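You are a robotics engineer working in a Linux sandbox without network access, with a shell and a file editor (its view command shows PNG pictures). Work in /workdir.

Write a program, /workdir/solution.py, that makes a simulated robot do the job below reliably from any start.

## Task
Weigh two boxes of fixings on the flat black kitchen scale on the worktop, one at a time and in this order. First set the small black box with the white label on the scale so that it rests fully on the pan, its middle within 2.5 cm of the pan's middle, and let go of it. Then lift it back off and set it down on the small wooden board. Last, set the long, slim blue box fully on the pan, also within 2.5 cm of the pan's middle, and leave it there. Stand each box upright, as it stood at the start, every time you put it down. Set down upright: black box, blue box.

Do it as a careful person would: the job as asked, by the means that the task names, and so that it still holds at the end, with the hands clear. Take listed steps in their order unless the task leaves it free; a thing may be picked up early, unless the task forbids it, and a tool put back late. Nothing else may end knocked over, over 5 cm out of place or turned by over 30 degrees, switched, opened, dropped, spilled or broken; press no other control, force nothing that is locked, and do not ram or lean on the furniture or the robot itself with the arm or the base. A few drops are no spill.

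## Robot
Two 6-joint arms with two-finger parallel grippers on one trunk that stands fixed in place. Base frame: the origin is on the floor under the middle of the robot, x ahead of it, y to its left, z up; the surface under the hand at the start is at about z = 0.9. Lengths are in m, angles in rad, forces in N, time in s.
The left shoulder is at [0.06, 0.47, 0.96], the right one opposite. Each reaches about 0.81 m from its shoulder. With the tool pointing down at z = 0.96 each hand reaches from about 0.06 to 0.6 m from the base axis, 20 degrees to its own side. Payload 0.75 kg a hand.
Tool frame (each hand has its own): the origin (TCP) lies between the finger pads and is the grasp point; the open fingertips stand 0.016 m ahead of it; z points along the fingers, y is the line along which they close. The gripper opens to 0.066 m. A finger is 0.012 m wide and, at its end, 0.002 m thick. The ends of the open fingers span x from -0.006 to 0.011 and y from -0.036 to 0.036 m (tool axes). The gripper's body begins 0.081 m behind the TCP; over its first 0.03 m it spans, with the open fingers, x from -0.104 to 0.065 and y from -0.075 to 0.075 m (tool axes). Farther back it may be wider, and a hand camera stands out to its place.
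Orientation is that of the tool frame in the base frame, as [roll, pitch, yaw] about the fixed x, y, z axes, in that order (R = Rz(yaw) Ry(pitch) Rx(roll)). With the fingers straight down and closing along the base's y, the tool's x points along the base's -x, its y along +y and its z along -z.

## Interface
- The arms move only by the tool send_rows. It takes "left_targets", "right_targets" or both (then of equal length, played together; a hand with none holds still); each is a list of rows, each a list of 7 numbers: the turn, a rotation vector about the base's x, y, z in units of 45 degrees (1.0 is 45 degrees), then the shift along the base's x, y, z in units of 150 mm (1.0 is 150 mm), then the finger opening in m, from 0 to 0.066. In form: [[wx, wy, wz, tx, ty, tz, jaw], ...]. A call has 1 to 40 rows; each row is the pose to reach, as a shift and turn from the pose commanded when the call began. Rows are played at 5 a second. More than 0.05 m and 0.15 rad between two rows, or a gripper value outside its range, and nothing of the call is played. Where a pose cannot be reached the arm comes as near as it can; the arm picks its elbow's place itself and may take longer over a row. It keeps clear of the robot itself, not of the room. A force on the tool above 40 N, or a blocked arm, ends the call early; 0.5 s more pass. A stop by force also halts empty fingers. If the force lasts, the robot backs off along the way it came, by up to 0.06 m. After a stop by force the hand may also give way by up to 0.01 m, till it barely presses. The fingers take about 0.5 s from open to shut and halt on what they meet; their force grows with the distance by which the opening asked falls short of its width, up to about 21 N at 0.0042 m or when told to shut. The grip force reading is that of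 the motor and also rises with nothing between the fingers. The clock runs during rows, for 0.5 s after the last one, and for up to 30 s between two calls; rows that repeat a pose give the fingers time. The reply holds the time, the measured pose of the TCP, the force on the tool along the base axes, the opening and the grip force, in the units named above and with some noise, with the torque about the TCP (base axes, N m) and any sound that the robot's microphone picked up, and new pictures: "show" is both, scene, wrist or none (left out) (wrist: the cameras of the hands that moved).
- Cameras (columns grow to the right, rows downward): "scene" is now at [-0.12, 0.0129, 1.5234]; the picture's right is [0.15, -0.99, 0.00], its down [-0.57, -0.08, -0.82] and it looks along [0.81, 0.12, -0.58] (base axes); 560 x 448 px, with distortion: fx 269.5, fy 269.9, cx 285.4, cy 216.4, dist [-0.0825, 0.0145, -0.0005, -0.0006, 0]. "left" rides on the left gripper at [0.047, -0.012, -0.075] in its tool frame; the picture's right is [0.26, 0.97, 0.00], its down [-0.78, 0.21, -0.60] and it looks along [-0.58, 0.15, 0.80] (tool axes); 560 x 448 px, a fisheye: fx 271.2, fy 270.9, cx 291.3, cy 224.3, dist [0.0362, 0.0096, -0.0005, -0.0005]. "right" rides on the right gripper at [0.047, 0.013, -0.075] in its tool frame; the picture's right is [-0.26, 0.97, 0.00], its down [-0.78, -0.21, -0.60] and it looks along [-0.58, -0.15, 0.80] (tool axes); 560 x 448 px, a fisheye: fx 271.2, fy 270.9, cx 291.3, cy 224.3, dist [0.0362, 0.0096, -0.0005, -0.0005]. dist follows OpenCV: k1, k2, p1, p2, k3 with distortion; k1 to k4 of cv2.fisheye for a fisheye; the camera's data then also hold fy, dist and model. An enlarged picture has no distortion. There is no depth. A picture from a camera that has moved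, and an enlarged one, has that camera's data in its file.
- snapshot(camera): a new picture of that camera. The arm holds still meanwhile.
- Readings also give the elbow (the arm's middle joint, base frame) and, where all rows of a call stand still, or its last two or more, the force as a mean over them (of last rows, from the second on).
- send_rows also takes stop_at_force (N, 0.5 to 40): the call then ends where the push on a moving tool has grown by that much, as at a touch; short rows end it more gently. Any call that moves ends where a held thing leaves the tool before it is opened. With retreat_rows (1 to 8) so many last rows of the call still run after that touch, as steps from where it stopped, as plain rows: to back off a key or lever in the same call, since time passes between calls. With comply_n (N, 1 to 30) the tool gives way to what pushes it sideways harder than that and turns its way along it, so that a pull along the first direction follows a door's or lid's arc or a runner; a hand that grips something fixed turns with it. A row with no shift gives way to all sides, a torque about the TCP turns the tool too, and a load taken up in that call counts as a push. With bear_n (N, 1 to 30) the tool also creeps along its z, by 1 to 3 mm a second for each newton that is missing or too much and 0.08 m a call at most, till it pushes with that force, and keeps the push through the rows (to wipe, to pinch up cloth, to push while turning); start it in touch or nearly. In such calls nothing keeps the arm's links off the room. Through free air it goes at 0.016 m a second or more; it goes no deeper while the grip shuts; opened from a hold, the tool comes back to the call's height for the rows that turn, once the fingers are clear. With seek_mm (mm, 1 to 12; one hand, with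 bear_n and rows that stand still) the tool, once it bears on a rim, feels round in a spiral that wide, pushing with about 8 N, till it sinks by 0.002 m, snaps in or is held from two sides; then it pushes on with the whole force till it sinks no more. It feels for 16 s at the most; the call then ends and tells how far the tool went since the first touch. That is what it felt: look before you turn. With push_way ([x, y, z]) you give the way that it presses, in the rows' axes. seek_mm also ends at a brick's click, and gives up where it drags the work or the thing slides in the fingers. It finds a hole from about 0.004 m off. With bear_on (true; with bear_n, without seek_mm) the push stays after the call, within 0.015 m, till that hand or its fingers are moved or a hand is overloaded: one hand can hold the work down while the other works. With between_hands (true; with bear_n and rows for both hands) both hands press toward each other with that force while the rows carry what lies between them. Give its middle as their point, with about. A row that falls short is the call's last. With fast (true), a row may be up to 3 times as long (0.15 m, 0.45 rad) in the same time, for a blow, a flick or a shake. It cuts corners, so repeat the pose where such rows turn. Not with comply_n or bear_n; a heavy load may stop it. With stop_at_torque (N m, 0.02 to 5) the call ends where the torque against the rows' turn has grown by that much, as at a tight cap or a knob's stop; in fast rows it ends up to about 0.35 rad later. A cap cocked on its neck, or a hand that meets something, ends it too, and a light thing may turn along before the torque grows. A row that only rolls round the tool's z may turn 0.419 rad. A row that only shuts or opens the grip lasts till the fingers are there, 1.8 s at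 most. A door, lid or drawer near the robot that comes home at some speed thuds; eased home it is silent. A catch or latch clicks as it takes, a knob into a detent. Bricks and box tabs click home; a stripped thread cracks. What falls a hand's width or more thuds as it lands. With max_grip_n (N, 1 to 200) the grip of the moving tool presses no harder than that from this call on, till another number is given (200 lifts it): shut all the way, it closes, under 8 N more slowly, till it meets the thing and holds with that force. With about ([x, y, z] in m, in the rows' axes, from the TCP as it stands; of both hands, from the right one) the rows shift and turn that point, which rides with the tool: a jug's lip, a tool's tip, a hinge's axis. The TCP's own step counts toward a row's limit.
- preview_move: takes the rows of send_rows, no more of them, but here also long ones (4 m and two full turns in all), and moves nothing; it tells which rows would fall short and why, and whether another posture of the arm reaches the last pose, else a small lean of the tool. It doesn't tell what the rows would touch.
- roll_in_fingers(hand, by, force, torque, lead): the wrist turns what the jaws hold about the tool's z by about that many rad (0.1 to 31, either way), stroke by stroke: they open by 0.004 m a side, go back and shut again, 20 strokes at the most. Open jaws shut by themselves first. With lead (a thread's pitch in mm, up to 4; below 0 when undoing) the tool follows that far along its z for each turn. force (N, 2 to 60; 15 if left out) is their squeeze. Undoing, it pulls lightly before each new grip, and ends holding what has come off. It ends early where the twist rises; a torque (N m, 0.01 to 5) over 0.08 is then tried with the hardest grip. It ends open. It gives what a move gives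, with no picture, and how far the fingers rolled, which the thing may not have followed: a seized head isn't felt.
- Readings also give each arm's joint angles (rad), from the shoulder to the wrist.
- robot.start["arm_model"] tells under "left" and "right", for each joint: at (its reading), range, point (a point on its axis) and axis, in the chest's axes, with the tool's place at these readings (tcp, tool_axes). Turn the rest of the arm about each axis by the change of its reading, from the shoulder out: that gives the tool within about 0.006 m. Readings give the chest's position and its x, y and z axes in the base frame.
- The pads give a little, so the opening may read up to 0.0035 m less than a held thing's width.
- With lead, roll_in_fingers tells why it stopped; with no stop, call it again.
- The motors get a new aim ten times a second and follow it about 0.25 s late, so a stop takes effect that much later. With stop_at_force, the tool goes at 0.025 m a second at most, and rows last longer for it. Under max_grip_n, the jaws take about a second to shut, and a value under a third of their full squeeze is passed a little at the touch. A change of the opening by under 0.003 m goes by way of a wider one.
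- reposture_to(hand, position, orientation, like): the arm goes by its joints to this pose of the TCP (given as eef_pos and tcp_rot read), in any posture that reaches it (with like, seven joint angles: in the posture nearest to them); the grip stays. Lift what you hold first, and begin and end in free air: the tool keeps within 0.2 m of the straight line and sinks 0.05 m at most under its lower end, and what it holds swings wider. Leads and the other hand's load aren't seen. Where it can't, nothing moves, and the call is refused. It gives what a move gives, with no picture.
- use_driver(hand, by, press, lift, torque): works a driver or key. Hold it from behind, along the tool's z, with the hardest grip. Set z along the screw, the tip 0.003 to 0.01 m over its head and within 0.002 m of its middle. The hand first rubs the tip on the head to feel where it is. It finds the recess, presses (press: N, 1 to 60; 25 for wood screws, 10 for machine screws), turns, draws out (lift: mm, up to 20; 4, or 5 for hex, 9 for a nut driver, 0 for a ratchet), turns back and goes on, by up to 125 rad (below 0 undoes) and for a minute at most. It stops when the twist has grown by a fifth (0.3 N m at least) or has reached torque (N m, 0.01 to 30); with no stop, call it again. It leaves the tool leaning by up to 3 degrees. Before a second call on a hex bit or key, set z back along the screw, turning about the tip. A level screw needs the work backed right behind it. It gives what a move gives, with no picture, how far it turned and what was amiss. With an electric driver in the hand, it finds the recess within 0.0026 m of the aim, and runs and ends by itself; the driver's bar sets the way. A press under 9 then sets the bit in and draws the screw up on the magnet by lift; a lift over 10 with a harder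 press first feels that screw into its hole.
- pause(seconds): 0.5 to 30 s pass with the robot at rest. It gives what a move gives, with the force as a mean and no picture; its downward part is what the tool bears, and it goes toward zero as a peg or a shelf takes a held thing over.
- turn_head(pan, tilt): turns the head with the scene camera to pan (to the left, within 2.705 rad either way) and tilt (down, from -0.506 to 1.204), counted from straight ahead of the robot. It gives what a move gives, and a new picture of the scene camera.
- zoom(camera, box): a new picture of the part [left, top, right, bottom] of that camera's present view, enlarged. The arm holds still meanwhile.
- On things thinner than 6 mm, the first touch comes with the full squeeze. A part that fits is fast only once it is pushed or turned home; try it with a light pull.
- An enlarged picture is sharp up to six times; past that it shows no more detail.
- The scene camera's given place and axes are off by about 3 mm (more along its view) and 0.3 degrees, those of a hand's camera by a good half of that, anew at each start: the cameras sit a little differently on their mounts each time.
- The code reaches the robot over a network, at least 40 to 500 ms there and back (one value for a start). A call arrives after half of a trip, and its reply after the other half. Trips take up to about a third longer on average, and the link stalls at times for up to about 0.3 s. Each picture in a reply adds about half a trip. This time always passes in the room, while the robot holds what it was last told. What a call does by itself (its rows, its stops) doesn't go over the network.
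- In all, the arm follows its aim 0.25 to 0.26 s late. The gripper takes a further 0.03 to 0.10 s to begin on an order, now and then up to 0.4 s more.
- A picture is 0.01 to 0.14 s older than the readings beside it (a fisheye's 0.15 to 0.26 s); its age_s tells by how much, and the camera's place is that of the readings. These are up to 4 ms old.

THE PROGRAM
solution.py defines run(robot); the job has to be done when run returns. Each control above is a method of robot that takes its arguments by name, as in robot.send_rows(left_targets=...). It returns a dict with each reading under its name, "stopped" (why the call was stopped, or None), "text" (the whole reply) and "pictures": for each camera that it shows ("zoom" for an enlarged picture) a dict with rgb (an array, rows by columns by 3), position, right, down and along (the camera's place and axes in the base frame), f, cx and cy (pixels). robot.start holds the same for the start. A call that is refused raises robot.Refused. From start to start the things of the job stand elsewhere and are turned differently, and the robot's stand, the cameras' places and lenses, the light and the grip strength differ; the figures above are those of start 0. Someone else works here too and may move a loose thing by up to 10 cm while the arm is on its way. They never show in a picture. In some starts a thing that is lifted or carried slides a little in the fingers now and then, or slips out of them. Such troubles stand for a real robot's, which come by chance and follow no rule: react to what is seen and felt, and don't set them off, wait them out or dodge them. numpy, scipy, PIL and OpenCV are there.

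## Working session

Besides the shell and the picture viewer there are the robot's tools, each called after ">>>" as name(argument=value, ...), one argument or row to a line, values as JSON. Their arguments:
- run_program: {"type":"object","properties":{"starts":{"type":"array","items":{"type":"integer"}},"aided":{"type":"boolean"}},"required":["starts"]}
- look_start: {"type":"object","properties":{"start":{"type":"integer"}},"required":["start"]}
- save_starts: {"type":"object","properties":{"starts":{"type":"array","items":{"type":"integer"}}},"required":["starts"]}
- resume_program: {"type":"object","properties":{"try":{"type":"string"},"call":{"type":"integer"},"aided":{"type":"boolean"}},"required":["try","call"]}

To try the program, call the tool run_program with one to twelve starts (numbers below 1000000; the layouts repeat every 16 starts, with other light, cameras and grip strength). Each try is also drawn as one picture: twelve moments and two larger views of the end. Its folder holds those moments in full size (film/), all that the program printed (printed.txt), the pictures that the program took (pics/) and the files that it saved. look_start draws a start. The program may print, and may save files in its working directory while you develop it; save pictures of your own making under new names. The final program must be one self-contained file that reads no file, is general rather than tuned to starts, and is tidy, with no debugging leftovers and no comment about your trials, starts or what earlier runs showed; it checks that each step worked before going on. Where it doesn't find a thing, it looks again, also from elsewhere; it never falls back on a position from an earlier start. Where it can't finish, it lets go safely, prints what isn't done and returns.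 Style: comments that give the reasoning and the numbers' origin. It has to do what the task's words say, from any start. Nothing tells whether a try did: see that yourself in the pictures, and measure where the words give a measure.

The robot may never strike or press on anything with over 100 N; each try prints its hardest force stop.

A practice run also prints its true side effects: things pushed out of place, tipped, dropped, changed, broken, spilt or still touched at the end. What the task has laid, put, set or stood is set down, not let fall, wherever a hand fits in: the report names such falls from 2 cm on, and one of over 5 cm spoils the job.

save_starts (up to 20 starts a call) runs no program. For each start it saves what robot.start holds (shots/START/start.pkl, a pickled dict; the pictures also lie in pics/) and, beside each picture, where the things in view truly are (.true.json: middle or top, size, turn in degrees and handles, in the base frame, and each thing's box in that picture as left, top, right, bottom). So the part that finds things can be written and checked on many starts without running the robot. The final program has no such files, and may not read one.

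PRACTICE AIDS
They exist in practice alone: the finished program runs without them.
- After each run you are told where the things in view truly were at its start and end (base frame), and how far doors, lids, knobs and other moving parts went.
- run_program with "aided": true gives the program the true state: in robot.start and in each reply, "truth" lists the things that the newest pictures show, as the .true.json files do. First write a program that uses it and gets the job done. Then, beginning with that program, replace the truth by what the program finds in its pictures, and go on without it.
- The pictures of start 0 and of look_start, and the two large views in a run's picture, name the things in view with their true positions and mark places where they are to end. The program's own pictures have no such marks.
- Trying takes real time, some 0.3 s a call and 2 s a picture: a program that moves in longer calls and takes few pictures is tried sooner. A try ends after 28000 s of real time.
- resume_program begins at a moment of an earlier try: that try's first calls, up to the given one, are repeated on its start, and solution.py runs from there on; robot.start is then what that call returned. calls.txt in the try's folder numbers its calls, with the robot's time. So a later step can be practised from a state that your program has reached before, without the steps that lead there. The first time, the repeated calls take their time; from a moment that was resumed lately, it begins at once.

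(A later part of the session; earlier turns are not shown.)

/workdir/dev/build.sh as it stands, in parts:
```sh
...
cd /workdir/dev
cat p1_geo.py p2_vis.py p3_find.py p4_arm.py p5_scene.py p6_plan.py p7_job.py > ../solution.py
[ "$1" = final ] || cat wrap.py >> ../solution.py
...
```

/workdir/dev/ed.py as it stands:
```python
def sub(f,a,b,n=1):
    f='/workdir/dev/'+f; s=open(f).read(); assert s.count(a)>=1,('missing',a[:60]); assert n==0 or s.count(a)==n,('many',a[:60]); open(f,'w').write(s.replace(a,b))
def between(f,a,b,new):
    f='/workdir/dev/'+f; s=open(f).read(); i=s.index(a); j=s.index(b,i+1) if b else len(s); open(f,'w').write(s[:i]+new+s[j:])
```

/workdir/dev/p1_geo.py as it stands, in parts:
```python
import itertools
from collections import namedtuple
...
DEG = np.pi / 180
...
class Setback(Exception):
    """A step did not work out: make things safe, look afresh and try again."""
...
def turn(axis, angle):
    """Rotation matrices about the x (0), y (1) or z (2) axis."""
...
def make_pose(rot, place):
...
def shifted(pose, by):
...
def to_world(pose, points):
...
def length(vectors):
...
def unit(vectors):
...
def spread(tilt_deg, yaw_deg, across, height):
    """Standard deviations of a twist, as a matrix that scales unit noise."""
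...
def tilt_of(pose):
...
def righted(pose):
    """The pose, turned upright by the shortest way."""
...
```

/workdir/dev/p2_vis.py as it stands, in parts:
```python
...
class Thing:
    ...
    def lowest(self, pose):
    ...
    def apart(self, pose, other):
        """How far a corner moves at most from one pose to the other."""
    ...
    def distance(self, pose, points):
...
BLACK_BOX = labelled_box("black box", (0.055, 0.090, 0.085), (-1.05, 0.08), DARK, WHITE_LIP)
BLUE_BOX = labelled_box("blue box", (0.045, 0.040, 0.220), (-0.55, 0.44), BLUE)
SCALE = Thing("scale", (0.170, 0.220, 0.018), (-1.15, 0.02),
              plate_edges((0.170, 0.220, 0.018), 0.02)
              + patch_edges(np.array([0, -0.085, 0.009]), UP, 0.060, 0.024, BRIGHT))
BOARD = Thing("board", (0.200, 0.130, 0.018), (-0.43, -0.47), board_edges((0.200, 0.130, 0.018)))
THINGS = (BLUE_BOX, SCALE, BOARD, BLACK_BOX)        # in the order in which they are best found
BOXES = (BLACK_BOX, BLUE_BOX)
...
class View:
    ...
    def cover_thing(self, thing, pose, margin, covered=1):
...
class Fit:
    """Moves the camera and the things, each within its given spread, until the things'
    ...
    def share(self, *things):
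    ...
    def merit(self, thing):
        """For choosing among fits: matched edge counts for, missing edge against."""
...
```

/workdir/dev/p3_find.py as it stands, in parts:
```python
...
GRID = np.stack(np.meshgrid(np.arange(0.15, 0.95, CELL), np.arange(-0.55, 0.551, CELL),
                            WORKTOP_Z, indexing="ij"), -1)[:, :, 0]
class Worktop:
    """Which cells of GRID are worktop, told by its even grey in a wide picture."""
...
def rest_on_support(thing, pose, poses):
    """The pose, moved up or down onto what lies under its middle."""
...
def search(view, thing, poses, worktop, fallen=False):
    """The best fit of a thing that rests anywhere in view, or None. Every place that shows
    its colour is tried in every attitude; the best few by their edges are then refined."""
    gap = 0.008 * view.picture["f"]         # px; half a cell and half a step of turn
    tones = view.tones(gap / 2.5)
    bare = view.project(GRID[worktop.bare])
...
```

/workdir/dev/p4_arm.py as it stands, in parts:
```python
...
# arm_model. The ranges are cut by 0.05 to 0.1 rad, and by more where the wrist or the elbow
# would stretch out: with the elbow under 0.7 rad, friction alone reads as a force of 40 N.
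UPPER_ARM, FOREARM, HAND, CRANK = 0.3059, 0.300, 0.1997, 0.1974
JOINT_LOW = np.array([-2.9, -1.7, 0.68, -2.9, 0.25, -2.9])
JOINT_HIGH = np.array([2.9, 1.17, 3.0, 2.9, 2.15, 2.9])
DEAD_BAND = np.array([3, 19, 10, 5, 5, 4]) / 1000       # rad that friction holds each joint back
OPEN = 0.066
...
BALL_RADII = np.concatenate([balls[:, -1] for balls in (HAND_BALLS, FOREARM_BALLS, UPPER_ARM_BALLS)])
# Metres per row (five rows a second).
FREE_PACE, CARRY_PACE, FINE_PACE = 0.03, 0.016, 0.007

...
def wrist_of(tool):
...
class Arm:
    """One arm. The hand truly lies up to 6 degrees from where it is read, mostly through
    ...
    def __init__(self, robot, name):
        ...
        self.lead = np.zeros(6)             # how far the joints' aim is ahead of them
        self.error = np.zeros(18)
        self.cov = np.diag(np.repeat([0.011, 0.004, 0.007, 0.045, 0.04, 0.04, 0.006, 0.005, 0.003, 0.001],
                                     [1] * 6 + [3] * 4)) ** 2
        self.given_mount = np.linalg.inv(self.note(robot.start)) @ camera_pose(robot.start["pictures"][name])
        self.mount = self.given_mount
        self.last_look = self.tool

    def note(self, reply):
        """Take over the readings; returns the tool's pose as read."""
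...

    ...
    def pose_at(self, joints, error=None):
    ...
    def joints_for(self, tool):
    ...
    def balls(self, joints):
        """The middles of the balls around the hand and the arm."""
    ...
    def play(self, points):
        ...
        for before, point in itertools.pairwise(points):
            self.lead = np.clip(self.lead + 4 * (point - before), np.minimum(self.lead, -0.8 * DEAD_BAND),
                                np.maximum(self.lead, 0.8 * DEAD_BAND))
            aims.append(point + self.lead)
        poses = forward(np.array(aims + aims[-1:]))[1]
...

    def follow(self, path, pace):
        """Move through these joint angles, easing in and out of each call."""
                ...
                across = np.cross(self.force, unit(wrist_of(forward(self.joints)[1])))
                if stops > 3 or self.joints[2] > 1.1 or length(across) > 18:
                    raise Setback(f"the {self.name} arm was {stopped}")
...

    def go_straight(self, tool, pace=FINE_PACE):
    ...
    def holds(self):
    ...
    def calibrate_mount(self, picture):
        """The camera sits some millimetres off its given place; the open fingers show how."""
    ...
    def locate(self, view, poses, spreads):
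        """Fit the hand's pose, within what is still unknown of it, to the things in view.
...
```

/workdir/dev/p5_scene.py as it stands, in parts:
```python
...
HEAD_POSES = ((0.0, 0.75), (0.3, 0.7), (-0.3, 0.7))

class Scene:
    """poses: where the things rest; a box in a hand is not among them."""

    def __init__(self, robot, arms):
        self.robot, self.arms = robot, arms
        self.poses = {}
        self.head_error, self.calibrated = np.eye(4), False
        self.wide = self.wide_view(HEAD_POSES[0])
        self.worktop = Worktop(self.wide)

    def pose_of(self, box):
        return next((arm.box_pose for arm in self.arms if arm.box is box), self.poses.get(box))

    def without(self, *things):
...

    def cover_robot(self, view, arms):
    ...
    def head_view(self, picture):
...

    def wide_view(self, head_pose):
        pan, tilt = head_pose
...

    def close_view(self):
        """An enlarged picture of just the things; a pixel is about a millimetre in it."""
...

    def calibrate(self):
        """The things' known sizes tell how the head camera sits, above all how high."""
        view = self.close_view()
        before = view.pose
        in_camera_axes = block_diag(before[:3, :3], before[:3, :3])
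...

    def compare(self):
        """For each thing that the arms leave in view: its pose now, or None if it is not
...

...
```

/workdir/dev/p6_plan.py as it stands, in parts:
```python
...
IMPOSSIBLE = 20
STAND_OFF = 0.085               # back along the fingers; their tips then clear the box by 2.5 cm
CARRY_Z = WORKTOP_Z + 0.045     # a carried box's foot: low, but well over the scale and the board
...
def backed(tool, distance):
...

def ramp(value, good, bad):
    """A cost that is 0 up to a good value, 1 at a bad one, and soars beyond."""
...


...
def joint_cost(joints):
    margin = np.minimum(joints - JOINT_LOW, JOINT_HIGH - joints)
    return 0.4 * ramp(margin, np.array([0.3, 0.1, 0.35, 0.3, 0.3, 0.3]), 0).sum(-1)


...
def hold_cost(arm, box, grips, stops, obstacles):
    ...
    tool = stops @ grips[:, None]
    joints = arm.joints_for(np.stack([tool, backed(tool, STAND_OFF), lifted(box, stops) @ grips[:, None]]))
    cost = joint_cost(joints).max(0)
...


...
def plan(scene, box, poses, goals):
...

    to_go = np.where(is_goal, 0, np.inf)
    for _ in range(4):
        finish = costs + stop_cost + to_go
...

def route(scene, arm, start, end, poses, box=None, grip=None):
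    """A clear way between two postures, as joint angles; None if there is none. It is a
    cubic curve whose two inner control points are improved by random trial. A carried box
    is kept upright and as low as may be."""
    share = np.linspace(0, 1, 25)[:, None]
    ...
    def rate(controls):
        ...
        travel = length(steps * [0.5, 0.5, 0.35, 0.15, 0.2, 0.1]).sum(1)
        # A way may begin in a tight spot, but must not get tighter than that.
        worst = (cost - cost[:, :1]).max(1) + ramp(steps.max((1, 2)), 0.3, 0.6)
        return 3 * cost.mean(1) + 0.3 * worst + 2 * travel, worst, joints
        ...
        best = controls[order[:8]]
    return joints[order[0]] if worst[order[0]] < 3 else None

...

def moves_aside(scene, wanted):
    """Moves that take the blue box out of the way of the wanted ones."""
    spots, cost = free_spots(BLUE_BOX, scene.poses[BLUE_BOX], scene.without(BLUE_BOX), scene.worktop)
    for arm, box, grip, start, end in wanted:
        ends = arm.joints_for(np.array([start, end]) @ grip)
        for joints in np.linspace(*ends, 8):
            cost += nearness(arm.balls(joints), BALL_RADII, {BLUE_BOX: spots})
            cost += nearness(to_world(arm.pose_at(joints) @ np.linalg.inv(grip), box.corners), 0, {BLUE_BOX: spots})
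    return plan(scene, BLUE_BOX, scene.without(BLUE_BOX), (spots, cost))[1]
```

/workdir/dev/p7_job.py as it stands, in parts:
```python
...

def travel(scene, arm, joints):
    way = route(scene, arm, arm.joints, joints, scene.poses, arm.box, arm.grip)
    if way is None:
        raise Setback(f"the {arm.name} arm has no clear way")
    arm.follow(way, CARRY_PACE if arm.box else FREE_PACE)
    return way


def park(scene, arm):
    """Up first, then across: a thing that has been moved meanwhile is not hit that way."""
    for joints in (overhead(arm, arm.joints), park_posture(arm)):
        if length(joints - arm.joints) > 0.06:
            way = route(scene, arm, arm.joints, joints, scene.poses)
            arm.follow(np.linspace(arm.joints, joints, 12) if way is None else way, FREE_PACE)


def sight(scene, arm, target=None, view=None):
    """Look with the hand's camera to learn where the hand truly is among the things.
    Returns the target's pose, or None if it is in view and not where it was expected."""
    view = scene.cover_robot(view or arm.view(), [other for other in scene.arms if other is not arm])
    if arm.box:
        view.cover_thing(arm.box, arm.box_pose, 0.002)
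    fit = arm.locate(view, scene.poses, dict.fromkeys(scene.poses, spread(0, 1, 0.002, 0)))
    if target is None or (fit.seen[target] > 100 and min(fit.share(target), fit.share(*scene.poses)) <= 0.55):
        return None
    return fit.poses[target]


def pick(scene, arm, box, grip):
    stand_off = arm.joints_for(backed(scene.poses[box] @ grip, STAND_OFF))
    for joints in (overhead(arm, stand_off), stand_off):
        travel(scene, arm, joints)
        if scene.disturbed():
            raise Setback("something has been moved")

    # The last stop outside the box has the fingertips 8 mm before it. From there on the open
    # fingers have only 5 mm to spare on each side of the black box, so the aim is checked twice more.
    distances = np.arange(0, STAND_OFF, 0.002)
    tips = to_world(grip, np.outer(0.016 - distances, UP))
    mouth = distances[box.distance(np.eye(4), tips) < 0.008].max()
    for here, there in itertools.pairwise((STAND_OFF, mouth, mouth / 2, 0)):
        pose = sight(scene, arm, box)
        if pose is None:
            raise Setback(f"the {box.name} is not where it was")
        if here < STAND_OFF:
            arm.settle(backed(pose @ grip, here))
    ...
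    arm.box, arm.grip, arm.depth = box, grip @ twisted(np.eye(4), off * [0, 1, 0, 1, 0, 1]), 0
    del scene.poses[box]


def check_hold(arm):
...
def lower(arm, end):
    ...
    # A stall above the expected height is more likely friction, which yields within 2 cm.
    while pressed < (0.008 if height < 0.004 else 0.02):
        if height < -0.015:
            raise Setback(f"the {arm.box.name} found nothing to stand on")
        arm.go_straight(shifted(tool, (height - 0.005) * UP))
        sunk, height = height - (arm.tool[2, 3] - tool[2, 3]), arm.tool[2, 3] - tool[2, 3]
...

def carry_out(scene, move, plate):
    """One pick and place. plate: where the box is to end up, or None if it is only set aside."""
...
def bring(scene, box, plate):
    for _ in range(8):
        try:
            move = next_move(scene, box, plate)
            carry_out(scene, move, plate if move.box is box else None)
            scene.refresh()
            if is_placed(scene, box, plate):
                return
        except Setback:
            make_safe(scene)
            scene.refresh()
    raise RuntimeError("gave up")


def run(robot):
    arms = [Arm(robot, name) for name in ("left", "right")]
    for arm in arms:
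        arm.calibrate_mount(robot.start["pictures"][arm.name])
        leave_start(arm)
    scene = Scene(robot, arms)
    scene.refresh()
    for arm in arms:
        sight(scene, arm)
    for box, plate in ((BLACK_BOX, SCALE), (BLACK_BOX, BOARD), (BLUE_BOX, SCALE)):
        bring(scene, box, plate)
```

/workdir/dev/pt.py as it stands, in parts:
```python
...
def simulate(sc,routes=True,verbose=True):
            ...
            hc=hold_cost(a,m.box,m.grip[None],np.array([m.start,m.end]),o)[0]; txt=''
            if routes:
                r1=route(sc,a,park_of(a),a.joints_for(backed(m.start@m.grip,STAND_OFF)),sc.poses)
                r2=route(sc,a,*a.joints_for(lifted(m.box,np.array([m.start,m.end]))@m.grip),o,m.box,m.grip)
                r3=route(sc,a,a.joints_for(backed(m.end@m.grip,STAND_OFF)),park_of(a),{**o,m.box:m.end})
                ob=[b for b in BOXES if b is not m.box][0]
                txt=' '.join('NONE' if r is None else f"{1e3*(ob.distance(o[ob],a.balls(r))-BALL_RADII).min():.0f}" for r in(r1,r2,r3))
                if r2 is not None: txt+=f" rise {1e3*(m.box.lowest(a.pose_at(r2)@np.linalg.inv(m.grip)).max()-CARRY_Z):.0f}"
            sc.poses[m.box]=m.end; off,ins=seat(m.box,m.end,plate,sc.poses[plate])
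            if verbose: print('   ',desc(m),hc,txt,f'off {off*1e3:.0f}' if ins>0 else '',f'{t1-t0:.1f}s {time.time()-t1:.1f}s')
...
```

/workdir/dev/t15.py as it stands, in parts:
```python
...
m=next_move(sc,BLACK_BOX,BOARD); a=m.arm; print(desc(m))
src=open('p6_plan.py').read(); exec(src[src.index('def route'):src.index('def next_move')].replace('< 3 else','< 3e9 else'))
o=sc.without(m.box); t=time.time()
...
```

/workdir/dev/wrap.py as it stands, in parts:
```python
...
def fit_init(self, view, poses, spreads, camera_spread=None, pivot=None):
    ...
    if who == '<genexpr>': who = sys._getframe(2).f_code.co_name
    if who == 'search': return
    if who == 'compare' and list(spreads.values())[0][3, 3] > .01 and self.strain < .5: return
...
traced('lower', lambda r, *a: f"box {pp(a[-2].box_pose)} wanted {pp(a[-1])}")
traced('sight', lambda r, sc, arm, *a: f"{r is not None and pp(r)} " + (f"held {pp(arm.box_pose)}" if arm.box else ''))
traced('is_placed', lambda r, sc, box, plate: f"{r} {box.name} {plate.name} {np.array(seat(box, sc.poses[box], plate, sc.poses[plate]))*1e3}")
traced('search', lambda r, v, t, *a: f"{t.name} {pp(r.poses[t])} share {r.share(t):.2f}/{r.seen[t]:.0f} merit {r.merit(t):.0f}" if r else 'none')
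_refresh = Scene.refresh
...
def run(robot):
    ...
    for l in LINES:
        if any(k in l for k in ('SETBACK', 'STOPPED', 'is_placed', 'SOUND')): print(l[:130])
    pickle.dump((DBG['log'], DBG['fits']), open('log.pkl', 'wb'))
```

```bash
cd /workdir/dev; python3 - <<'E'
from ed import *
# ---- arm
sub('p4_arm.py','''# would stretch out: with the elbow under 0.7 rad, friction alone reads as a force of 40 N.''','''# would stretch out: with the elbow near 0.6 rad, friction alone reads as a force of 40 N.''')
sub('p4_arm.py','[-2.9, -1.7, 0.68, -2.9, 0.25, -2.9]','[-2.9, -1.7, 0.62, -2.9, 0.15, -2.9]')
sub('p4_arm.py','= 0.03, 0.016, 0.007','= 0.028, 0.016, 0.007')
between('p4_arm.py','        self.error = np.zeros(18)','        self.given_mount =','        self.forget_error()\n')
sub('p4_arm.py','''    def note(self, reply):''','''    def forget_error(self):
        self.error = np.zeros(18)
        self.cov = np.diag(np.repeat([0.011, 0.004, 0.007, 0.045, 0.04, 0.04, 0.006, 0.005, 0.003, 0.001],
                                     [1] * 6 + [3] * 4)) ** 2

    def note(self, reply):''')
sub('p4_arm.py','''            self.lead = np.clip(self.lead + 4 * (point - before), np.minimum(self.lead, -0.8 * DEAD_BAND),
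                                np.maximum(self.lead, 0.8 * DEAD_BAND))
''','''            self.lead = np.clip(self.lead + np.clip(4 * (point - before), -DEAD_BAND, DEAD_BAND),
                                np.minimum(self.lead, -0.8 * DEAD_BAND), np.maximum(self.lead, 0.8 * DEAD_BAND))
''')
sub('p4_arm.py','stops > 3 or','stops > 5 or')
# ---- find
sub('p3_find.py','''    gap = 0.008 * view.picture["f"]         # px; half a cell and half a step of turn
''','''    # Half a cell and half a step of turn put an edge up to 7 mm off; this is that in pixels.
    gap = 0.007 * view.picture["f"] / length(GRID.mean((0, 1)) - view.pose[:3, 3])
''')
# ---- plan
sub('p6_plan.py','''    return 0.4 * ramp(margin, np.array([0.3, 0.1, 0.35, 0.3, 0.3, 0.3]), 0).sum(-1)''',
'''    return ramp(margin, np.array([0.3, 0.1, 0.42, 0.3, 0.35, 0.3]), 0) @ [0.4, 0.4, 2.0, 0.4, 0.8, 0.4]''')
sub('p6_plan.py','''def ramp(''','''def hover(arm, box, pose, grip):
    """The tool's pose with the box lifted. A stretched arm also draws in a little, or the lift
    would straighten its elbow."""
    tool = lifted(box, pose) @ grip
    reach = wrist_of(tool) - arm.shoulder
    return shifted(tool, -np.clip(length(reach) - 0.565, 0, 0.015)[..., None] * unit(reach * [1, 1, 0]))


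def ramp(''')
sub('p6_plan.py','lifted(box, stops) @ grips[:, None]]))','hover(arm, box, stops, grips[:, None])]))')
between('p6_plan.py','    to_go = np.where(is_goal, 0, np.inf)\n','def route(','''    for _ in range(8):
        total, chain = cheapest_chain(costs, stop_cost, is_goal)
        moves = [Move(holds[hold][0], box, holds[hold][1], stops[here], stops[there]) for hold, here, there in chain]
        blocked = next((link for link, move in zip(chain, moves) if not has_route(scene, move, poses)), None)
        if blocked is None:
            return total, moves
        # Make that move dearer, and those that are much like it.
        hold, here, there = blocked
        same_arm = [arm is holds[hold][0] for arm, _ in holds]
        costs[hold, here] += 1
        costs[np.ix_(same_arm, box.apart(stops, stops[there]) < 0.05)] += 0.5
    return IMPOSSIBLE, []


def cheapest_chain(costs, stop_cost, is_goal):
    """From stop 0 to a goal in up to four moves: the cost, and (hold, stop, next stop) of each."""
    to_go = np.where(is_goal, 0, np.inf)
    for _ in range(4):
        finish = costs + stop_cost + to_go
        through = 1 + costs + finish.min(1)[:, None]
        to_go = np.where(is_goal, 0, through.min(0))
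    chain, here = [], 0
    while to_go[0] < IMPOSSIBLE and not is_goal[here]:
        hold = through[:, here].argmin()
        chain.append((hold, here, finish[hold].argmin()))
        here = chain[-1][2]
    return to_go[0], chain


def has_route(scene, move, poses):
    arm, box, grip, start, end = move
    ends = arm.joints_for(hover(arm, box, np.array([start, end]), grip))
    return route(scene, arm, *ends, poses, box, grip)[1] < 2.5


''')
sub('p6_plan.py','''    """A clear way between two postures, as joint angles; None if there is none. It is a
    cubic curve whose two inner control points are improved by random trial. A carried box
    is kept upright and as low as may be."""''','''    """A way between two postures, as joint angles, and the cost of its tightest spot. It is a
    cubic curve whose two inner control points are improved by random trial. A carried box
    is kept upright and as low as may be."""''')
sub('p6_plan.py','    return joints[order[0]] if worst[order[0]] < 3 else None','    return joints[order[0]], worst[order[0]]')
sub('p6_plan.py','''        # A way may begin in a tight spot, but must not get tighter than that.
        worst = (cost - cost[:, :1]).max(1) +''','''        # A way may begin or end in a tight spot; only what goes beyond that counts against it.
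        worst = cost.max(1) - cost[:, [0, -1]].max(1) +''')
between('p6_plan.py','def moves_aside(',None,'''def moves_aside(scene, wanted):
    """Moves that take the blue box out of the way of the wanted ones, to where it can be had again."""
    others = scene.without(BLUE_BOX)
    spots, cost = free_spots(BLUE_BOX, scene.poses[BLUE_BOX], others, scene.worktop)
    for arm, box, grip, start, end in wanted:
        ends = arm.joints_for(np.array([start, end]) @ grip)
        for joints in np.linspace(*ends, 8):
            cost += nearness(arm.balls(joints), BALL_RADII, {BLUE_BOX: spots})
            cost += nearness(to_world(arm.pose_at(joints) @ np.linalg.inv(grip), box.corners), 0, {BLUE_BOX: spots})
    return plan(scene, BLUE_BOX, others, (spots, cost))[1]


''')
# ---- scene
between('p5_scene.py','class Scene:','    def pose_of','''class Scene:
    """poses: where the things rest; a box in a hand is not among them.
    set_down: the boxes that a hand has stood where they are, rather than lost there."""

    def __init__(self, robot):
        self.robot, self.arms = robot, [Arm(robot, name) for name in ("left", "right")]
        self.poses, self.set_down = {}, set()
        self.head_error, self.calibrated = np.eye(4), False
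        self.wide = self.worktop = None

''')
between('p5_scene.py','    def wide_view','    def close_view','''    def wide_view(self, pan, tilt):
        self.wide = self.head_view(self.robot.turn_head(pan=pan, tilt=tilt)["pictures"]["scene"])
        self.worktop = self.worktop or Worktop(self.wide)
        return self.wide

    def locate_hand(self, arm, poses, view=None):
        """Learn from the hand's camera where the hand truly is among these things."""
        view = self.cover_robot(view or arm.view(), [other for other in self.arms if other is not arm])
        if arm.box:
            view.cover_thing(arm.box, arm.box_pose, 0.002)
        return arm.locate(view, poses, dict.fromkeys(poses, spread(0, 1, 0.002, 0)))

''')
between('p5_scene.py','    def calibrate(self):','        before = view.pose','''    def orient(self, view):
        """Only a close picture tells the two ends of the board and of the black box apart."""
        for thing in self.without(SCALE, BLUE_BOX):
            poses = self.poses[thing] @ make_pose(turn(2, [0, np.pi]), np.zeros(3))
            kept, turned = (Fit(view, {**self.poses, thing: pose}, {thing: spread(0, 2, 0.005, 0)}) for pose in poses)
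            if turned.merit(thing) > max(kept.merit(thing), 0) + 20:
                self.poses = turned.poses

    def calibrate(self, view):
        """The things' known sizes tell how the head camera sits, above all how high."""
''')
between('p5_scene.py','    def compare(self):',None,'''    def compare(self, view):
        """For each thing that the arms leave in view: its pose now, or None if it is not
        within some centimetres of where it was."""
        poses = {}
        for thing in self.poses:
            near, far = (Fit(view, self.poses, {thing: spread(0, yaw, across, 0)})
                         for yaw, across in ((2, 0.003), (6, 0.015)))
            fit = far if far.share(thing) > near.share(thing) + 0.12 and far.found[thing] > near.found[thing] else near
            if near.seen[thing] > 0.12 * view.picture["f"]:     # about 0.1 m of edge
                poses[thing] = fit.poses[thing] if fit.share(thing) > 0.55 else None
        return poses

    def disturbed(self):
        """Has someone moved a thing?"""
        return any(pose is None or thing.apart(pose, self.poses[thing]) > 0.015
                   for thing, pose in self.compare(self.close_view()).items())

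    def track(self):
        """Refine the poses; returns the things that have to be searched for."""
        view = self.close_view()
        self.orient(view)
        if not self.calibrated:
            self.calibrate(view)
        poses = self.compare(view)
        self.poses.update({thing: pose for thing, pose in poses.items() if pose is not None})
        return [thing for thing in THINGS if thing in poses and poses[thing] is None]

    def find(self, view, things):
        """Search a picture for these things; returns those not found."""
        poses = self.without(*things)
        for thing in things:
            fit = search(view, thing, poses, self.worktop)
            if thing in BOXES and (fit is None or fit.share(thing) < 0.8):
                fits = [fit, search(view, thing, poses, self.worktop, fallen=True)]
                fit = max(filter(None, fits), key=lambda fit: fit.merit(thing), default=None)
            if fit and fit.share(thing) > 0.6 and fit.found[thing] > 0.15 * view.picture["f"]:
                poses[thing] = fit.poses[thing]
        self.poses.update(poses)
        return [thing for thing in things if thing not in poses]

    def refresh(self):
        """Bring all poses up to date. What is missing is looked for with the head turned
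        several ways, then with the cameras of the hands."""
        missing = self.track() if self.calibrated else THINGS
        for viewpoint in (*HEAD_POSES, *self.arms):
            if missing:
                view = (self.wide_view(*viewpoint) if viewpoint in HEAD_POSES
                        else self.locate_hand(viewpoint, self.without(*missing)).view)
                missing = self.find(view, missing) or self.track()
        if missing:
            raise Setback("the " + " and the ".join(thing.name for thing in missing) + " cannot be found")


''')
sub('p4_arm.py','''        self.mount = self.given_mount
''','''        self.mount = self.given_mount
        self.calibrate_mount(robot.start["pictures"][name])
''')
# ---- job
between('p7_job.py','def travel(','    # The last stop outside','''def travel(scene, arm, joints):
    way, tightest = route(scene, arm, arm.joints, joints, scene.poses, arm.box, arm.grip)
    if tightest > 12:       # some millimetres tighter than a plan may be, as poses have been refined since
        raise Setback(f"the {arm.name} arm has no clear way")
    arm.follow(way, CARRY_PACE if arm.box else FREE_PACE)


def park(scene, arm):
    """Up first, then across: a thing that has been moved meanwhile is not hit that way."""
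    if length(arm.joints - park_posture(arm)) > 0.1:
        for joints in (overhead(arm, arm.joints), park_posture(arm)):
            arm.follow(route(scene, arm, arm.joints, joints, scene.poses)[0], FREE_PACE)


def sight(scene, arm, view=None):
    """Look with the hand's camera. Returns the things' poses as it sees them, or None if one
    that should be in plain view is not there."""
    fit = scene.locate_hand(arm, scene.poses, view)
    if all(fit.seen[thing] < 150 or fit.share(thing) > 0.45 for thing in scene.poses):
        return fit.poses
    return None


def aim(scene, arm, box):
    poses = sight(scene, arm)
    if poses is None:
        raise Setback(f"the {arm.name} hand does not see the things where they were")
    return poses[box]


def pick(scene, arm, box, grip):
    """Come down behind the box in stages, looking at each whether all is still in its place,
    then slide the open fingers over it and close them."""
    for height in (1, 0.4, 0):
        stand_off = arm.joints_for(backed(aim(scene, arm, box) @ grip, STAND_OFF))
        travel(scene, arm, stand_off + height * (overhead(arm, stand_off) - stand_off))
        if scene.disturbed():
            raise Setback("something has been moved")

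''')
sub('p7_job.py','''        pose = sight(scene, arm, box)
        if pose is None:
            raise Setback(f"the {box.name} is not where it was")
''','''        pose = aim(scene, arm, box)
''')
sub('p7_job.py','''    del scene.poses[box]
''','''    del scene.poses[box]
    scene.set_down.discard(box)
''')
sub('p7_job.py','''    while pressed < (0.008 if height < 0.004 else 0.02):
        if height < -0.015:
            raise Setback(f"the {arm.box.name} found nothing to stand on")
''','''    # Should the scale or the board be gone, the worktop is at most 2 cm further down.
    while pressed < (0.008 if height < 0.004 else 0.02) and height > -0.025:
''')
between('p7_job.py','def carry_out(',None,'''def make_move(scene, box, plate):
    """One pick and place toward standing the box on the plate."""
    arm, carried, grip, _, end = next_move(scene, box, plate)
    pick(scene, arm, carried, grip)
    arm.go_straight(hover(arm, carried, arm.box_pose, arm.grip))
    view = check_hold(arm)
    for under_way in (False, True, True, True):
        if scene.disturbed() or not sight(scene, arm, view):
            scene.refresh()
            if carried is not box:
                break
            end = next_move(scene, box, plate).end
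        elif under_way:
            lower(arm, end)
            let_go(scene, arm)
            scene.set_down.add(carried)
            return
        travel(scene, arm, arm.joints_for(hover(arm, carried, end, arm.grip)))
        view = check_hold(arm)
    raise Setback(f"the place for the {carried.name} is in doubt")


def put_away(scene, arm):
    """Stand the held box on the nearest free spot or, if the arm cannot go there, where it is."""
    check_hold(arm)
    moves = plan(scene, arm.box, scene.poses, free_spots(arm.box, arm.box_pose, scene.poses, scene.worktop))[1]
    if moves:
        with contextlib.suppress(Setback):
            travel(scene, arm, arm.joints_for(hover(arm, arm.box, moves[0].end, arm.grip)))
    if arm.holds():
        lower(arm, rest_on_support(arm.box, righted(arm.box_pose), scene.poses))
        let_go(scene, arm)


def clear_hands(scene):
    """From any state to both hands empty, open and parked."""
    for arm in scene.arms:
        if scene.worktop is None:
            leave_start(arm)
        if arm.box and arm.holds():
            put_away(scene, arm)
        if arm.box:         # lost: it is somewhere under the hand, so go straight up
            scene.poses[arm.box] = rest_on_support(arm.box, righted(arm.box_pose), scene.poses)
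            arm.box = arm.grip = None
            arm.follow(np.linspace(arm.joints, overhead(arm, arm.joints), 12), CARRY_PACE)
        if arm.depth or arm.jaw < OPEN:
            let_go(scene, arm)
        park(scene, arm)


# ---------------------------------------------------------------------------
# The job
# ---------------------------------------------------------------------------

STEPS = ((BLACK_BOX, SCALE), (BLACK_BOX, BOARD), (BLUE_BOX, SCALE))
ROUNDS = 20     # one move each; an undisturbed job takes three to six


def is_placed(scene, box, plate):
    """Set down upright and wholly on the pan or the board; on the pan also within 2 cm of its
    middle, which leaves 5 mm of the task's measure for the error of seeing it."""
    off, inside = seat(box, scene.poses[box], plate, scene.poses[plate])
    return (box in scene.set_down and tilt_of(scene.poses[box]) < 5 * DEG
            and inside > 0.001 and (plate is BOARD or off < 0.02))


def run(robot):
    scene = Scene(robot)
    wanted = to_do = STEPS
    for rounds_left in range(ROUNDS + 2, 0, -1):
        try:
            clear_hands(scene)
            scene.refresh()
            if is_placed(scene, *STEPS[0]):
                wanted = STEPS[1:]      # the black box is weighed; the rest must hold at the end
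            to_do = [step for step in wanted if not is_placed(scene, *step)]
            if not to_do:
                print("Done: the black box was weighed and stands on the board, the blue box on the scale.")
                return
            if rounds_left > 2:         # the last two rounds only put down what is still held
                make_move(scene, *to_do[0])
        except (Setback, robot.Refused) as trouble:
            print(f"Starting afresh: {trouble}.")
            for arm in scene.arms:
                if not (arm.box or arm.depth):
                    arm.forget_error()  # it may have been learnt from a thing that had been moved
    for box, plate in to_do:
        print(f"Not done: the {box.name} is not set on the {plate.name}.")
''')
sub('p1_geo.py','import itertools','import contextlib\nimport itertools')
sub('wrap.py','''traced('sight', lambda r, sc, arm, *a: f"{r is not None and pp(r)} " +''','''traced('sight', lambda r, sc, arm, *a: f"{r is not None} " +''')
sub('wrap.py',"('SETBACK', 'STOPPED', 'is_placed', 'SOUND')","('STOPPED', 'SOUND')")
sub('wrap.py',"if who == 'search': return","if who in ('search', 'orient'): return")
sub('wrap.py',"traced('search',","traced('route', lambda r, *a: f'{r[1]:.2f} q3 {r[0][:,2].min():.2f} q5 {r[0][:,4].min():.2f}')\ntraced('search',")
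between('pt.py','            if routes:','            sc.poses[m.box]=m.end','''            if routes:
                so=a.joints_for(backed(m.start@m.grip,STAND_OFF)); oh=overhead(a,so); se=a.joints_for(backed(m.end@m.grip,STAND_OFF)); oe=overhead(a,se); o2={**o,m.box:m.end}
                R=[route(sc,a,park_posture(a),oh,sc.poses),route(sc,a,oh,so,sc.poses),route(sc,a,*a.joints_for(hover(a,m.box,np.array([m.start,m.end]),m.grip)),o,m.box,m.grip),route(sc,a,se,oe,o2),route(sc,a,oe,park_posture(a),o2)]
                ob=[b for b in BOXES if b is not m.box][0]; r2=R[2][0]
                txt=' '.join(f"{1e3*(ob.distance(o[ob],a.balls(r))-BALL_RADII).min():.0f}/{w:.1f}" for r,w in R)
                txt+=f" rise {1e3*(m.box.lowest(a.pose_at(r2)@np.linalg.inv(m.grip)).max()-CARRY_Z):.0f} q3 {r2[:,2].min():.2f} q5 {r2[:,4].min():.2f}"
''')
E
python3 pt.py
```

```text
0
    R blac lean 48 az 0->0 [0.36 0.02]->[ 0.5  -0.23] [0.03 0.03] 167/0.0 115/0.0 77/0.0 281/0.0 331/0.0 rise 0 q3 1.11 q5 0.69 off 0 1.0s 1.3s
    R blac lean 65 az 0->20 [ 0.5  -0.23]->[ 0.61 -0.01] [0.06 0.16] 361/0.0 287/0.0 128/0.0 112/0.0 166/0.0 rise 0 q3 0.95 q5 0.53 off 0 1.0s 1.3s
    R blue lean 60 az 64->64 [0.4  0.16]->[ 0.5  -0.23] [1.06 0.05] 229/0.0 200/0.0 117/0.0 295/0.0 322/0.0 rise 0 q3 0.74 q5 0.60 off 0 1.3s 1.3s
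1
    L blac lean 57 az 0->-40 [0.35 0.08]->[ 0.49 -0.08] [0.05 0.07] 59/0.0 105/0.0 55/0.0 65/0.0 60/0.0 rise 0 q3 1.03 q5 0.51 off 0 0.9s 1.3s
    L blue lean 25 az -65->-45 [0.37 0.22]->[0.45 0.35] [0.01 0.01] 345/0.0 334/0.0 288/0.0 407/0.0 416/0.0 rise 0 q3 1.50 q5 1.34  3.7s 1.3s
    L blac lean 57 az -40->20 [ 0.49 -0.08]->[0.59 0.22] [0.07 0.05] 60/0.0 211/0.0 60/0.0 74/0.0 59/0.0 rise 0 q3 1.03 q5 0.51 off 0 1.0s 1.3s
    L blue lean 75 az 45->-35 [0.45 0.35]->[ 0.49 -0.08] [0.07 0.11] 241/0.0 146/0.0 115/0.0 219/0.0 187/0.0 rise 0 q3 1.04 q5 0.47 off 0 1.3s 1.3s
2
    R blac lean 48 az 0->0 [0.41 0.01]->[ 0.5  -0.13] [0.03 0.03] 197/0.0 153/0.0 126/0.0 255/0.0 313/0.0 rise 0 q3 1.07 q5 0.88 off 0 0.7s 1.3s
    R blac lean 65 az 0->0 [ 0.5  -0.13]->[0.45 0.02] [0.06 0.06] 291/0.0 250/0.0 109/0.0 132/0.0 191/0.0 rise 0 q3 1.09 q5 0.84  1.9s 1.3s
    L blac lean 65 az 0->20 [0.45 0.02]->[0.6  0.14] [0.06 0.65] 59/0.0 135/0.0 25/0.0 58/0.0 63/0.0 rise 0 q3 1.03 q5 1.06 off 0 0.7s 1.3s
    L blue lean 75 az -44->-44 [0.38 0.24]->[ 0.5  -0.13] [0.37 0.66] 330/0.0 274/0.0 150/0.1 180/0.0 202/0.0 rise 0 q3 0.89 q5 0.25 off 0 0.9s 1.3s
3
    L blue lean 25 az -41->-41 [0.36 0.12]->[0.42 0.17] [0.01 0.01] 209/0.0 183/0.0 136/0.0 193/0.0 218/0.0 rise 0 q3 1.30 q5 1.31  3.2s 1.4s
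    R blac lean 57 az 0->0 [0.43 0.02]->[ 0.5  -0.14] [0.05 0.05] 147/0.0 94/0.0 59/0.0 209/0.0 266/0.0 rise 0 q3 1.03 q5 0.81 off 0 0.9s 1.3s
    R blac lean 65 az 0->80 [ 0.5  -0.14]->[0.54 0.05] [0.06 0.27] 257/0.0 211/0.0 111/0.3 166/0.0 196/0.0 rise 0 q3 0.93 q5 0.27  2.2s 1.3s
    L blac lean 65 az -100->-40 [0.54 0.05]->[0.7  0.14] [1.05 0.23] 61/0.0 49/0.0 18/0.0 62/0.0 90/0.0 rise 0 q3 0.93 q5 0.40 off 0 0.9s 1.3s
    R blue lean 75 az 49->69 [0.42 0.17]->[ 0.5  -0.14] [0.37 0.07] 334/0.0 275/0.0 200/0.2 396/0.0 434/0.0 rise 0 q3 0.93 q5 0.25 off 0 1.1s 1.3s
4
    R blue lean 45 az 88->88 [ 0.36 -0.05]->[ 0.39 -0.01] [0.03 0.03] 181/0.0 140/0.0 143/0.0 153/0.0 188/0.0 rise 0 q3 1.09 q5 1.11  4.5s 1.4s
    R blac lean 10 az 0->0 [ 0.35 -0.16]->[ 0.45 -0.31] [0.01 0.  ] 106/0.0 65/0.0 56/0.0 195/0.0 231/0.0 rise 0 q3 1.56 q5 1.27 off 0 1.1s 1.3s
    R blac lean 48 az 0->0 [ 0.45 -0.31]->[ 0.64 -0.19] [0.03 0.03] 219/0.0 193/0.0 131/0.0 111/0.0 159/0.0 rise 0 q3 1.13 q5 0.59 off 0 1.0s 1.3s
    R blue lean 45 az 88->88 [ 0.39 -0.01]->[ 0.45 -0.31] [0.03 0.03] 241/0.0 214/0.0 141/0.0 232/0.0 250/0.0 rise 0 q3 1.09 q5 1.15 off 0 1.3s 1.3s
5
    L blac lean 65 az 0->-20 [0.4  0.07]->[ 0.49 -0.08] [0.94 0.16] 60/0.0 53/0.0 18/0.0 82/0.0 60/0.0 rise 0 q3 0.95 q5 0.77 off 0 1.1s 1.3s
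    L blac lean 65 az -20->-40 [ 0.49 -0.08]->[0.7  0.13] [0.16 0.27] 60/0.0 83/0.0 17/2.2 60/0.0 96/0.0 rise 94 q3 0.90 q5 0.35 off 0 2.0s 1.3s
    L blue lean 75 az 28->-32 [0.37 0.18]->[ 0.49 -0.08] [0.07 0.08] 333/0.0 340/0.0 223/0.0 271/0.0 253/0.0 rise 0 q3 1.01 q5 0.54 off 0 1.4s 1.3s
6
    R blac lean 65 az 0->0 [0.48 0.03]->[ 0.55 -0.13] [0.19 0.06] 168/0.0 84/0.0 58/0.0 203/0.0 252/0.0 rise 0 q3 0.94 q5 0.77 off 0 0.6s 1.3s
    L blue lean 75 az -6->-46 [0.47 0.17]->[0.66 0.02] [0.07 0.87] 354/0.0 280/0.0 124/0.0 176/0.0 280/0.0 rise 0 q3 0.80 q5 0.25  2.9s 1.3s
    R blac lean 65 az 0->0 [ 0.55 -0.13]->[0.48 0.02] [0.06 0.08] 221/0.0 184/0.0 107/0.0 223/0.0 215/0.0 rise 0 q3 0.99 q5 0.77  1.0s 1.3s
    L blac lean 48 az 0->0 [0.48 0.02]->[0.64 0.19] [0.04 0.03] 205/0.0 208/0.0 72/0.0 123/0.0 165/0.0 rise 0 q3 1.02 q5 0.81 off 0 0.7s 1.4s
    L blue lean 75 az -46->-66 [0.66 0.02]->[0.54 0.02] [0.87 0.07] 183/0.0 68/0.0 87/0.0 104/0.0 196/0.0 rise 1 q3 0.80 q5 0.39  1.2s 1.3s
    R blue lean 75 az 24->4 [0.54 0.02]->[ 0.55 -0.13] [0.07 0.07] 314/0.0 215/0.0 164/0.0 306/0.0 371/0.0 rise 0 q3 1.08 q5 0.56 off 0 0.8s 1.3s
7
    R blac lean 38 az 0->0 [0.3  0.01]->[ 0.45 -0.17] [0.02 0.02] 189/0.0 152/0.0 120/0.0 270/0.0 304/0.0 rise 0 q3 1.14 q5 0.93 off 0 1.0s 1.4s
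    R blac lean 65 az 0->40 [ 0.45 -0.17]->[0.54 0.09] [0.06 0.44] 341/0.0 276/0.0 118/0.0 133/0.0 178/0.0 rise 0 q3 0.93 q5 0.36 off 0 1.0s 1.4s
    R blue lean 75 az 45->65 [0.34 0.21]->[ 0.45 -0.17] [1.   0.07] 236/0.0 202/0.0 118/0.1 319/0.0 364/0.0 rise 0 q3 0.75 q5 0.25 off 0 1.3s 1.3s
8
    R blac lean 57 az 0->0 [0.41 0.03]->[ 0.45 -0.13] [0.05 0.05] 189/0.0 142/0.0 109/0.0 263/0.0 295/0.0 rise 0 q3 1.03 q5 0.89 off 0 0.9s 1.4s
    L blue lean 25 az -50->-50 [0.41 0.23]->[0.48 0.32] [0.01 0.01] 376/0.0 365/0.0 325/0.0 444/0.0 453/0.0 rise 0 q3 1.34 q5 1.30  4.2s 1.4s
    R blac lean 65 az 0->0 [ 0.45 -0.13]->[0.48 0.02] [0.06 0.08] 395/0.0 370/0.0 203/0.0 232/0.0 283/0.0 rise 0 q3 0.99 q5 0.92  2.3s 1.4s
    L blac lean 65 az 0->-20 [0.48 0.02]->[0.67 0.08] [0.06 0.24] 60/0.0 233/0.0 60/0.0 61/0.0 60/0.0 rise 0 q3 1.00 q5 0.39 off 0 1.0s 1.4s
    L blue lean 75 az -50->-70 [0.48 0.32]->[ 0.45 -0.13] [0.07 0.21] 375/0.0 341/0.0 118/0.0 196/0.0 271/0.0 rise 0 q3 0.96 q5 0.41 off 0 1.2s 1.4s
9
    R blac lean 25 az 0->0 [ 0.34 -0.01]->[ 0.45 -0.25] [0.01 0.01] 188/0.0 114/0.0 93/0.0 304/0.0 342/0.0 rise 0 q3 1.10 q5 1.03 off 0 1.1s 1.4s
    R blac lean 65 az 0->60 [ 0.45 -0.25]->[0.61 0.02] [0.06 0.47] 338/0.0 298/0.0 185/0.2 206/0.0 237/0.0 rise 0 q3 0.93 q5 0.27 off 0 1.0s 1.4s
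    R blue lean 75 az 99->99 [0.38 0.17]->[ 0.45 -0.25] [1.33 0.07] 232/0.0 133/0.0 119/0.0 322/0.0 362/0.0 rise 0 q3 0.71 q5 0.91 off 0 1.3s 1.3s
10
    R blac lean 38 az 0->0 [ 0.38 -0.01]->[ 0.45 -0.14] [0.02 0.02] 194/0.0 136/0.0 112/0.0 246/0.0 296/0.0 rise 0 q3 1.12 q5 0.98 off 0 1.0s 1.3s
    R blac lean 57 az 0->80 [ 0.45 -0.14]->[0.48 0.05] [0.05 0.05] 312/0.0 252/0.0 143/0.1 203/0.0 219/0.0 rise 0 q3 1.05 q5 0.41  2.4s 1.4s
    L blac lean 65 az -100->-100 [0.48 0.05]->[0.53 0.18] [0.61 0.06] 65/0.0 36/0.0 27/0.0 113/0.0 79/0.0 rise 0 q3 1.19 q5 1.19 off 0 1.0s 1.3s
    L blue lean 75 az -59->-39 [0.36 0.21]->[ 0.45 -0.14] [0.07 0.41] 262/0.0 189/0.0 104/0.2 213/0.0 178/0.0 rise 0 q3 0.91 q5 0.26 off 0 1.3s 1.3s
11
    L blac lean 65 az 0->-20 [0.37 0.08]->[ 0.45 -0.07] [0.66 0.06] 59/0.0 71/0.0 25/0.0 103/0.0 68/0.0 rise 0 q3 1.15 q5 0.78 off 0 1.1s 1.3s
    L blue lean 25 az 9->-31 [0.38 0.18]->[0.51 0.35] [0.01 0.01] 245/0.0 226/0.0 204/0.0 391/0.0 402/0.0 rise 0 q3 1.29 q5 1.31  4.0s 1.3s
    L blac lean 57 az -20->20 [ 0.45 -0.07]->[0.66 0.23] [0.05 0.09] 74/0.0 314/0.0 51/0.0 60/0.0 60/0.0 rise 0 q3 1.02 q5 0.85 off 0 1.1s 1.3s
    L blue lean 60 az -31->-51 [0.51 0.35]->[ 0.45 -0.07] [0.06 0.05] 282/0.0 231/0.0 114/0.0 283/0.0 233/0.0 rise 0 q3 1.03 q5 0.49 off 0 1.4s 1.3s
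12
    R blac lean 10 az 0->0 [ 0.31 -0.08]->[ 0.45 -0.23] [0. 0.] 165/0.0 123/0.0 118/0.0 274/0.0 316/0.0 rise 0 q3 1.35 q5 1.34 off 0 1.1s 1.3s
    R blac lean 48 az 0->80 [ 0.45 -0.23]->[ 0.48 -0.01] [0.03 0.03] 285/0.0 254/0.0 158/0.0 203/0.0 214/0.0 rise 0 q3 1.18 q5 0.47  2.5s 1.3s
    L blac lean 65 az -100->-60 [ 0.48 -0.01]->[0.65 0.08] [0.07 0.14] 77/0.0 59/0.0 64/0.0 118/0.0 113/0.0 rise 0 q3 0.95 q5 0.65 off 0 1.1s 1.3s
    R blue lean 75 az 36->56 [0.33 0.14]->[ 0.45 -0.23] [0.07 0.07] 323/0.0 324/0.0 151/0.5 408/0.0 439/0.0 rise 0 q3 0.96 q5 0.25 off 0 1.4s 1.4s
13
    L blac lean 65 az 0->-20 [0.4  0.07]->[ 0.5  -0.06] [0.06 0.06] 61/0.0 102/0.0 66/0.0 121/0.0 60/0.0 rise 0 q3 1.04 q5 0.72 off 0 0.9s 1.4s
    L blue lean 25 az -11->-11 [0.41 0.21]->[0.48 0.32] [0.01 0.01] 276/0.0 259/0.0 226/0.0 338/0.0 352/0.0 rise 0 q3 1.38 q5 1.30  3.4s 1.3s
    L blac lean 65 az -20->0 [ 0.5  -0.06]->[0.7  0.15] [0.06 0.19] 60/0.0 245/0.0 56/0.0 64/0.0 62/0.0 rise 0 q3 0.94 q5 0.67 off 0 0.9s 1.3s
    L blue lean 60 az -11->-51 [0.48 0.32]->[ 0.5  -0.06] [0.26 0.19] 336/0.0 295/0.0 137/0.0 231/0.0 242/0.0 rise 0 q3 0.93 q5 0.45 off 0 1.1s 1.3s
14
    L blue lean 45 az -85->-85 [0.42 0.04]->[0.42 0.14] [0.03 0.03] 222/0.0 187/0.0 140/0.0 268/0.0 292/0.0 rise 0 q3 1.08 q5 1.17  3.1s 1.3s
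    R blac lean 25 az 0->0 [ 0.43 -0.06]->[ 0.55 -0.23] [0.01 0.01] 180/0.0 105/0.0 99/0.0 272/0.0 320/0.0 rise 0 q3 1.05 q5 1.13 off 0 0.8s 1.3s
    L blue lean 45 az 5->5 [0.42 0.14]->[0.57 0.29] [0.03 0.03] 366/0.0 349/0.0 328/0.0 447/0.0 472/0.0 rise 0 q3 1.31 q5 1.00  3.5s 1.3s
    R blac lean 57 az 0->0 [ 0.55 -0.23]->[ 0.48 -0.01] [0.05 0.05] 464/0.0 437/0.0 238/0.0 273/0.0 313/0.0 rise 0 q3 1.09 q5 0.59  2.0s 1.3s
    L blac lean 65 az 0->0 [ 0.48 -0.01]->[0.68 0.11] [0.06 0.38] 114/0.0 275/0.0 74/0.0 85/0.0 76/0.0 rise 0 q3 0.93 q5 0.74 off 0 0.8s 1.3s
    L blue lean 60 az -85->-65 [0.57 0.29]->[ 0.45 -0.04] [0.11 0.05] 298/0.0 252/0.0 110/0.0 207/0.0 255/0.0 rise 0 q3 0.98 q5 0.62  1.4s 1.3s
    R blue lean 45 az 25->25 [ 0.45 -0.04]->[ 0.55 -0.23] [0.03 0.03] 324/0.0 297/0.0 229/0.0 362/0.0 380/0.0 rise 0 q3 1.11 q5 0.84 off 0 1.0s 1.3s
15
    R blac lean 38 az 0->0 [ 0.35 -0.01]->[ 0.5  -0.21] [0.02 0.02] 167/0.0 133/0.0 107/0.0 299/0.0 326/0.0 rise 0 q3 1.17 q5 0.85 off 0 0.8s 1.3s
    R blac lean 65 az 0->60 [ 0.5  -0.21]->[0.62 0.01] [0.06 0.57] 348/0.0 302/0.0 179/0.2 249/0.0 271/0.0 rise 0 q3 0.92 q5 0.28 off 0 0.8s 1.3s
    R blue lean 75 az 86->86 [0.37 0.19]->[ 0.5  -0.21] [0.57 0.07] 259/0.0 175/0.0 110/0.0 286/0.0 339/0.0 rise 0 q3 0.83 q5 0.60 off 0 1.0s 1.2s
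```

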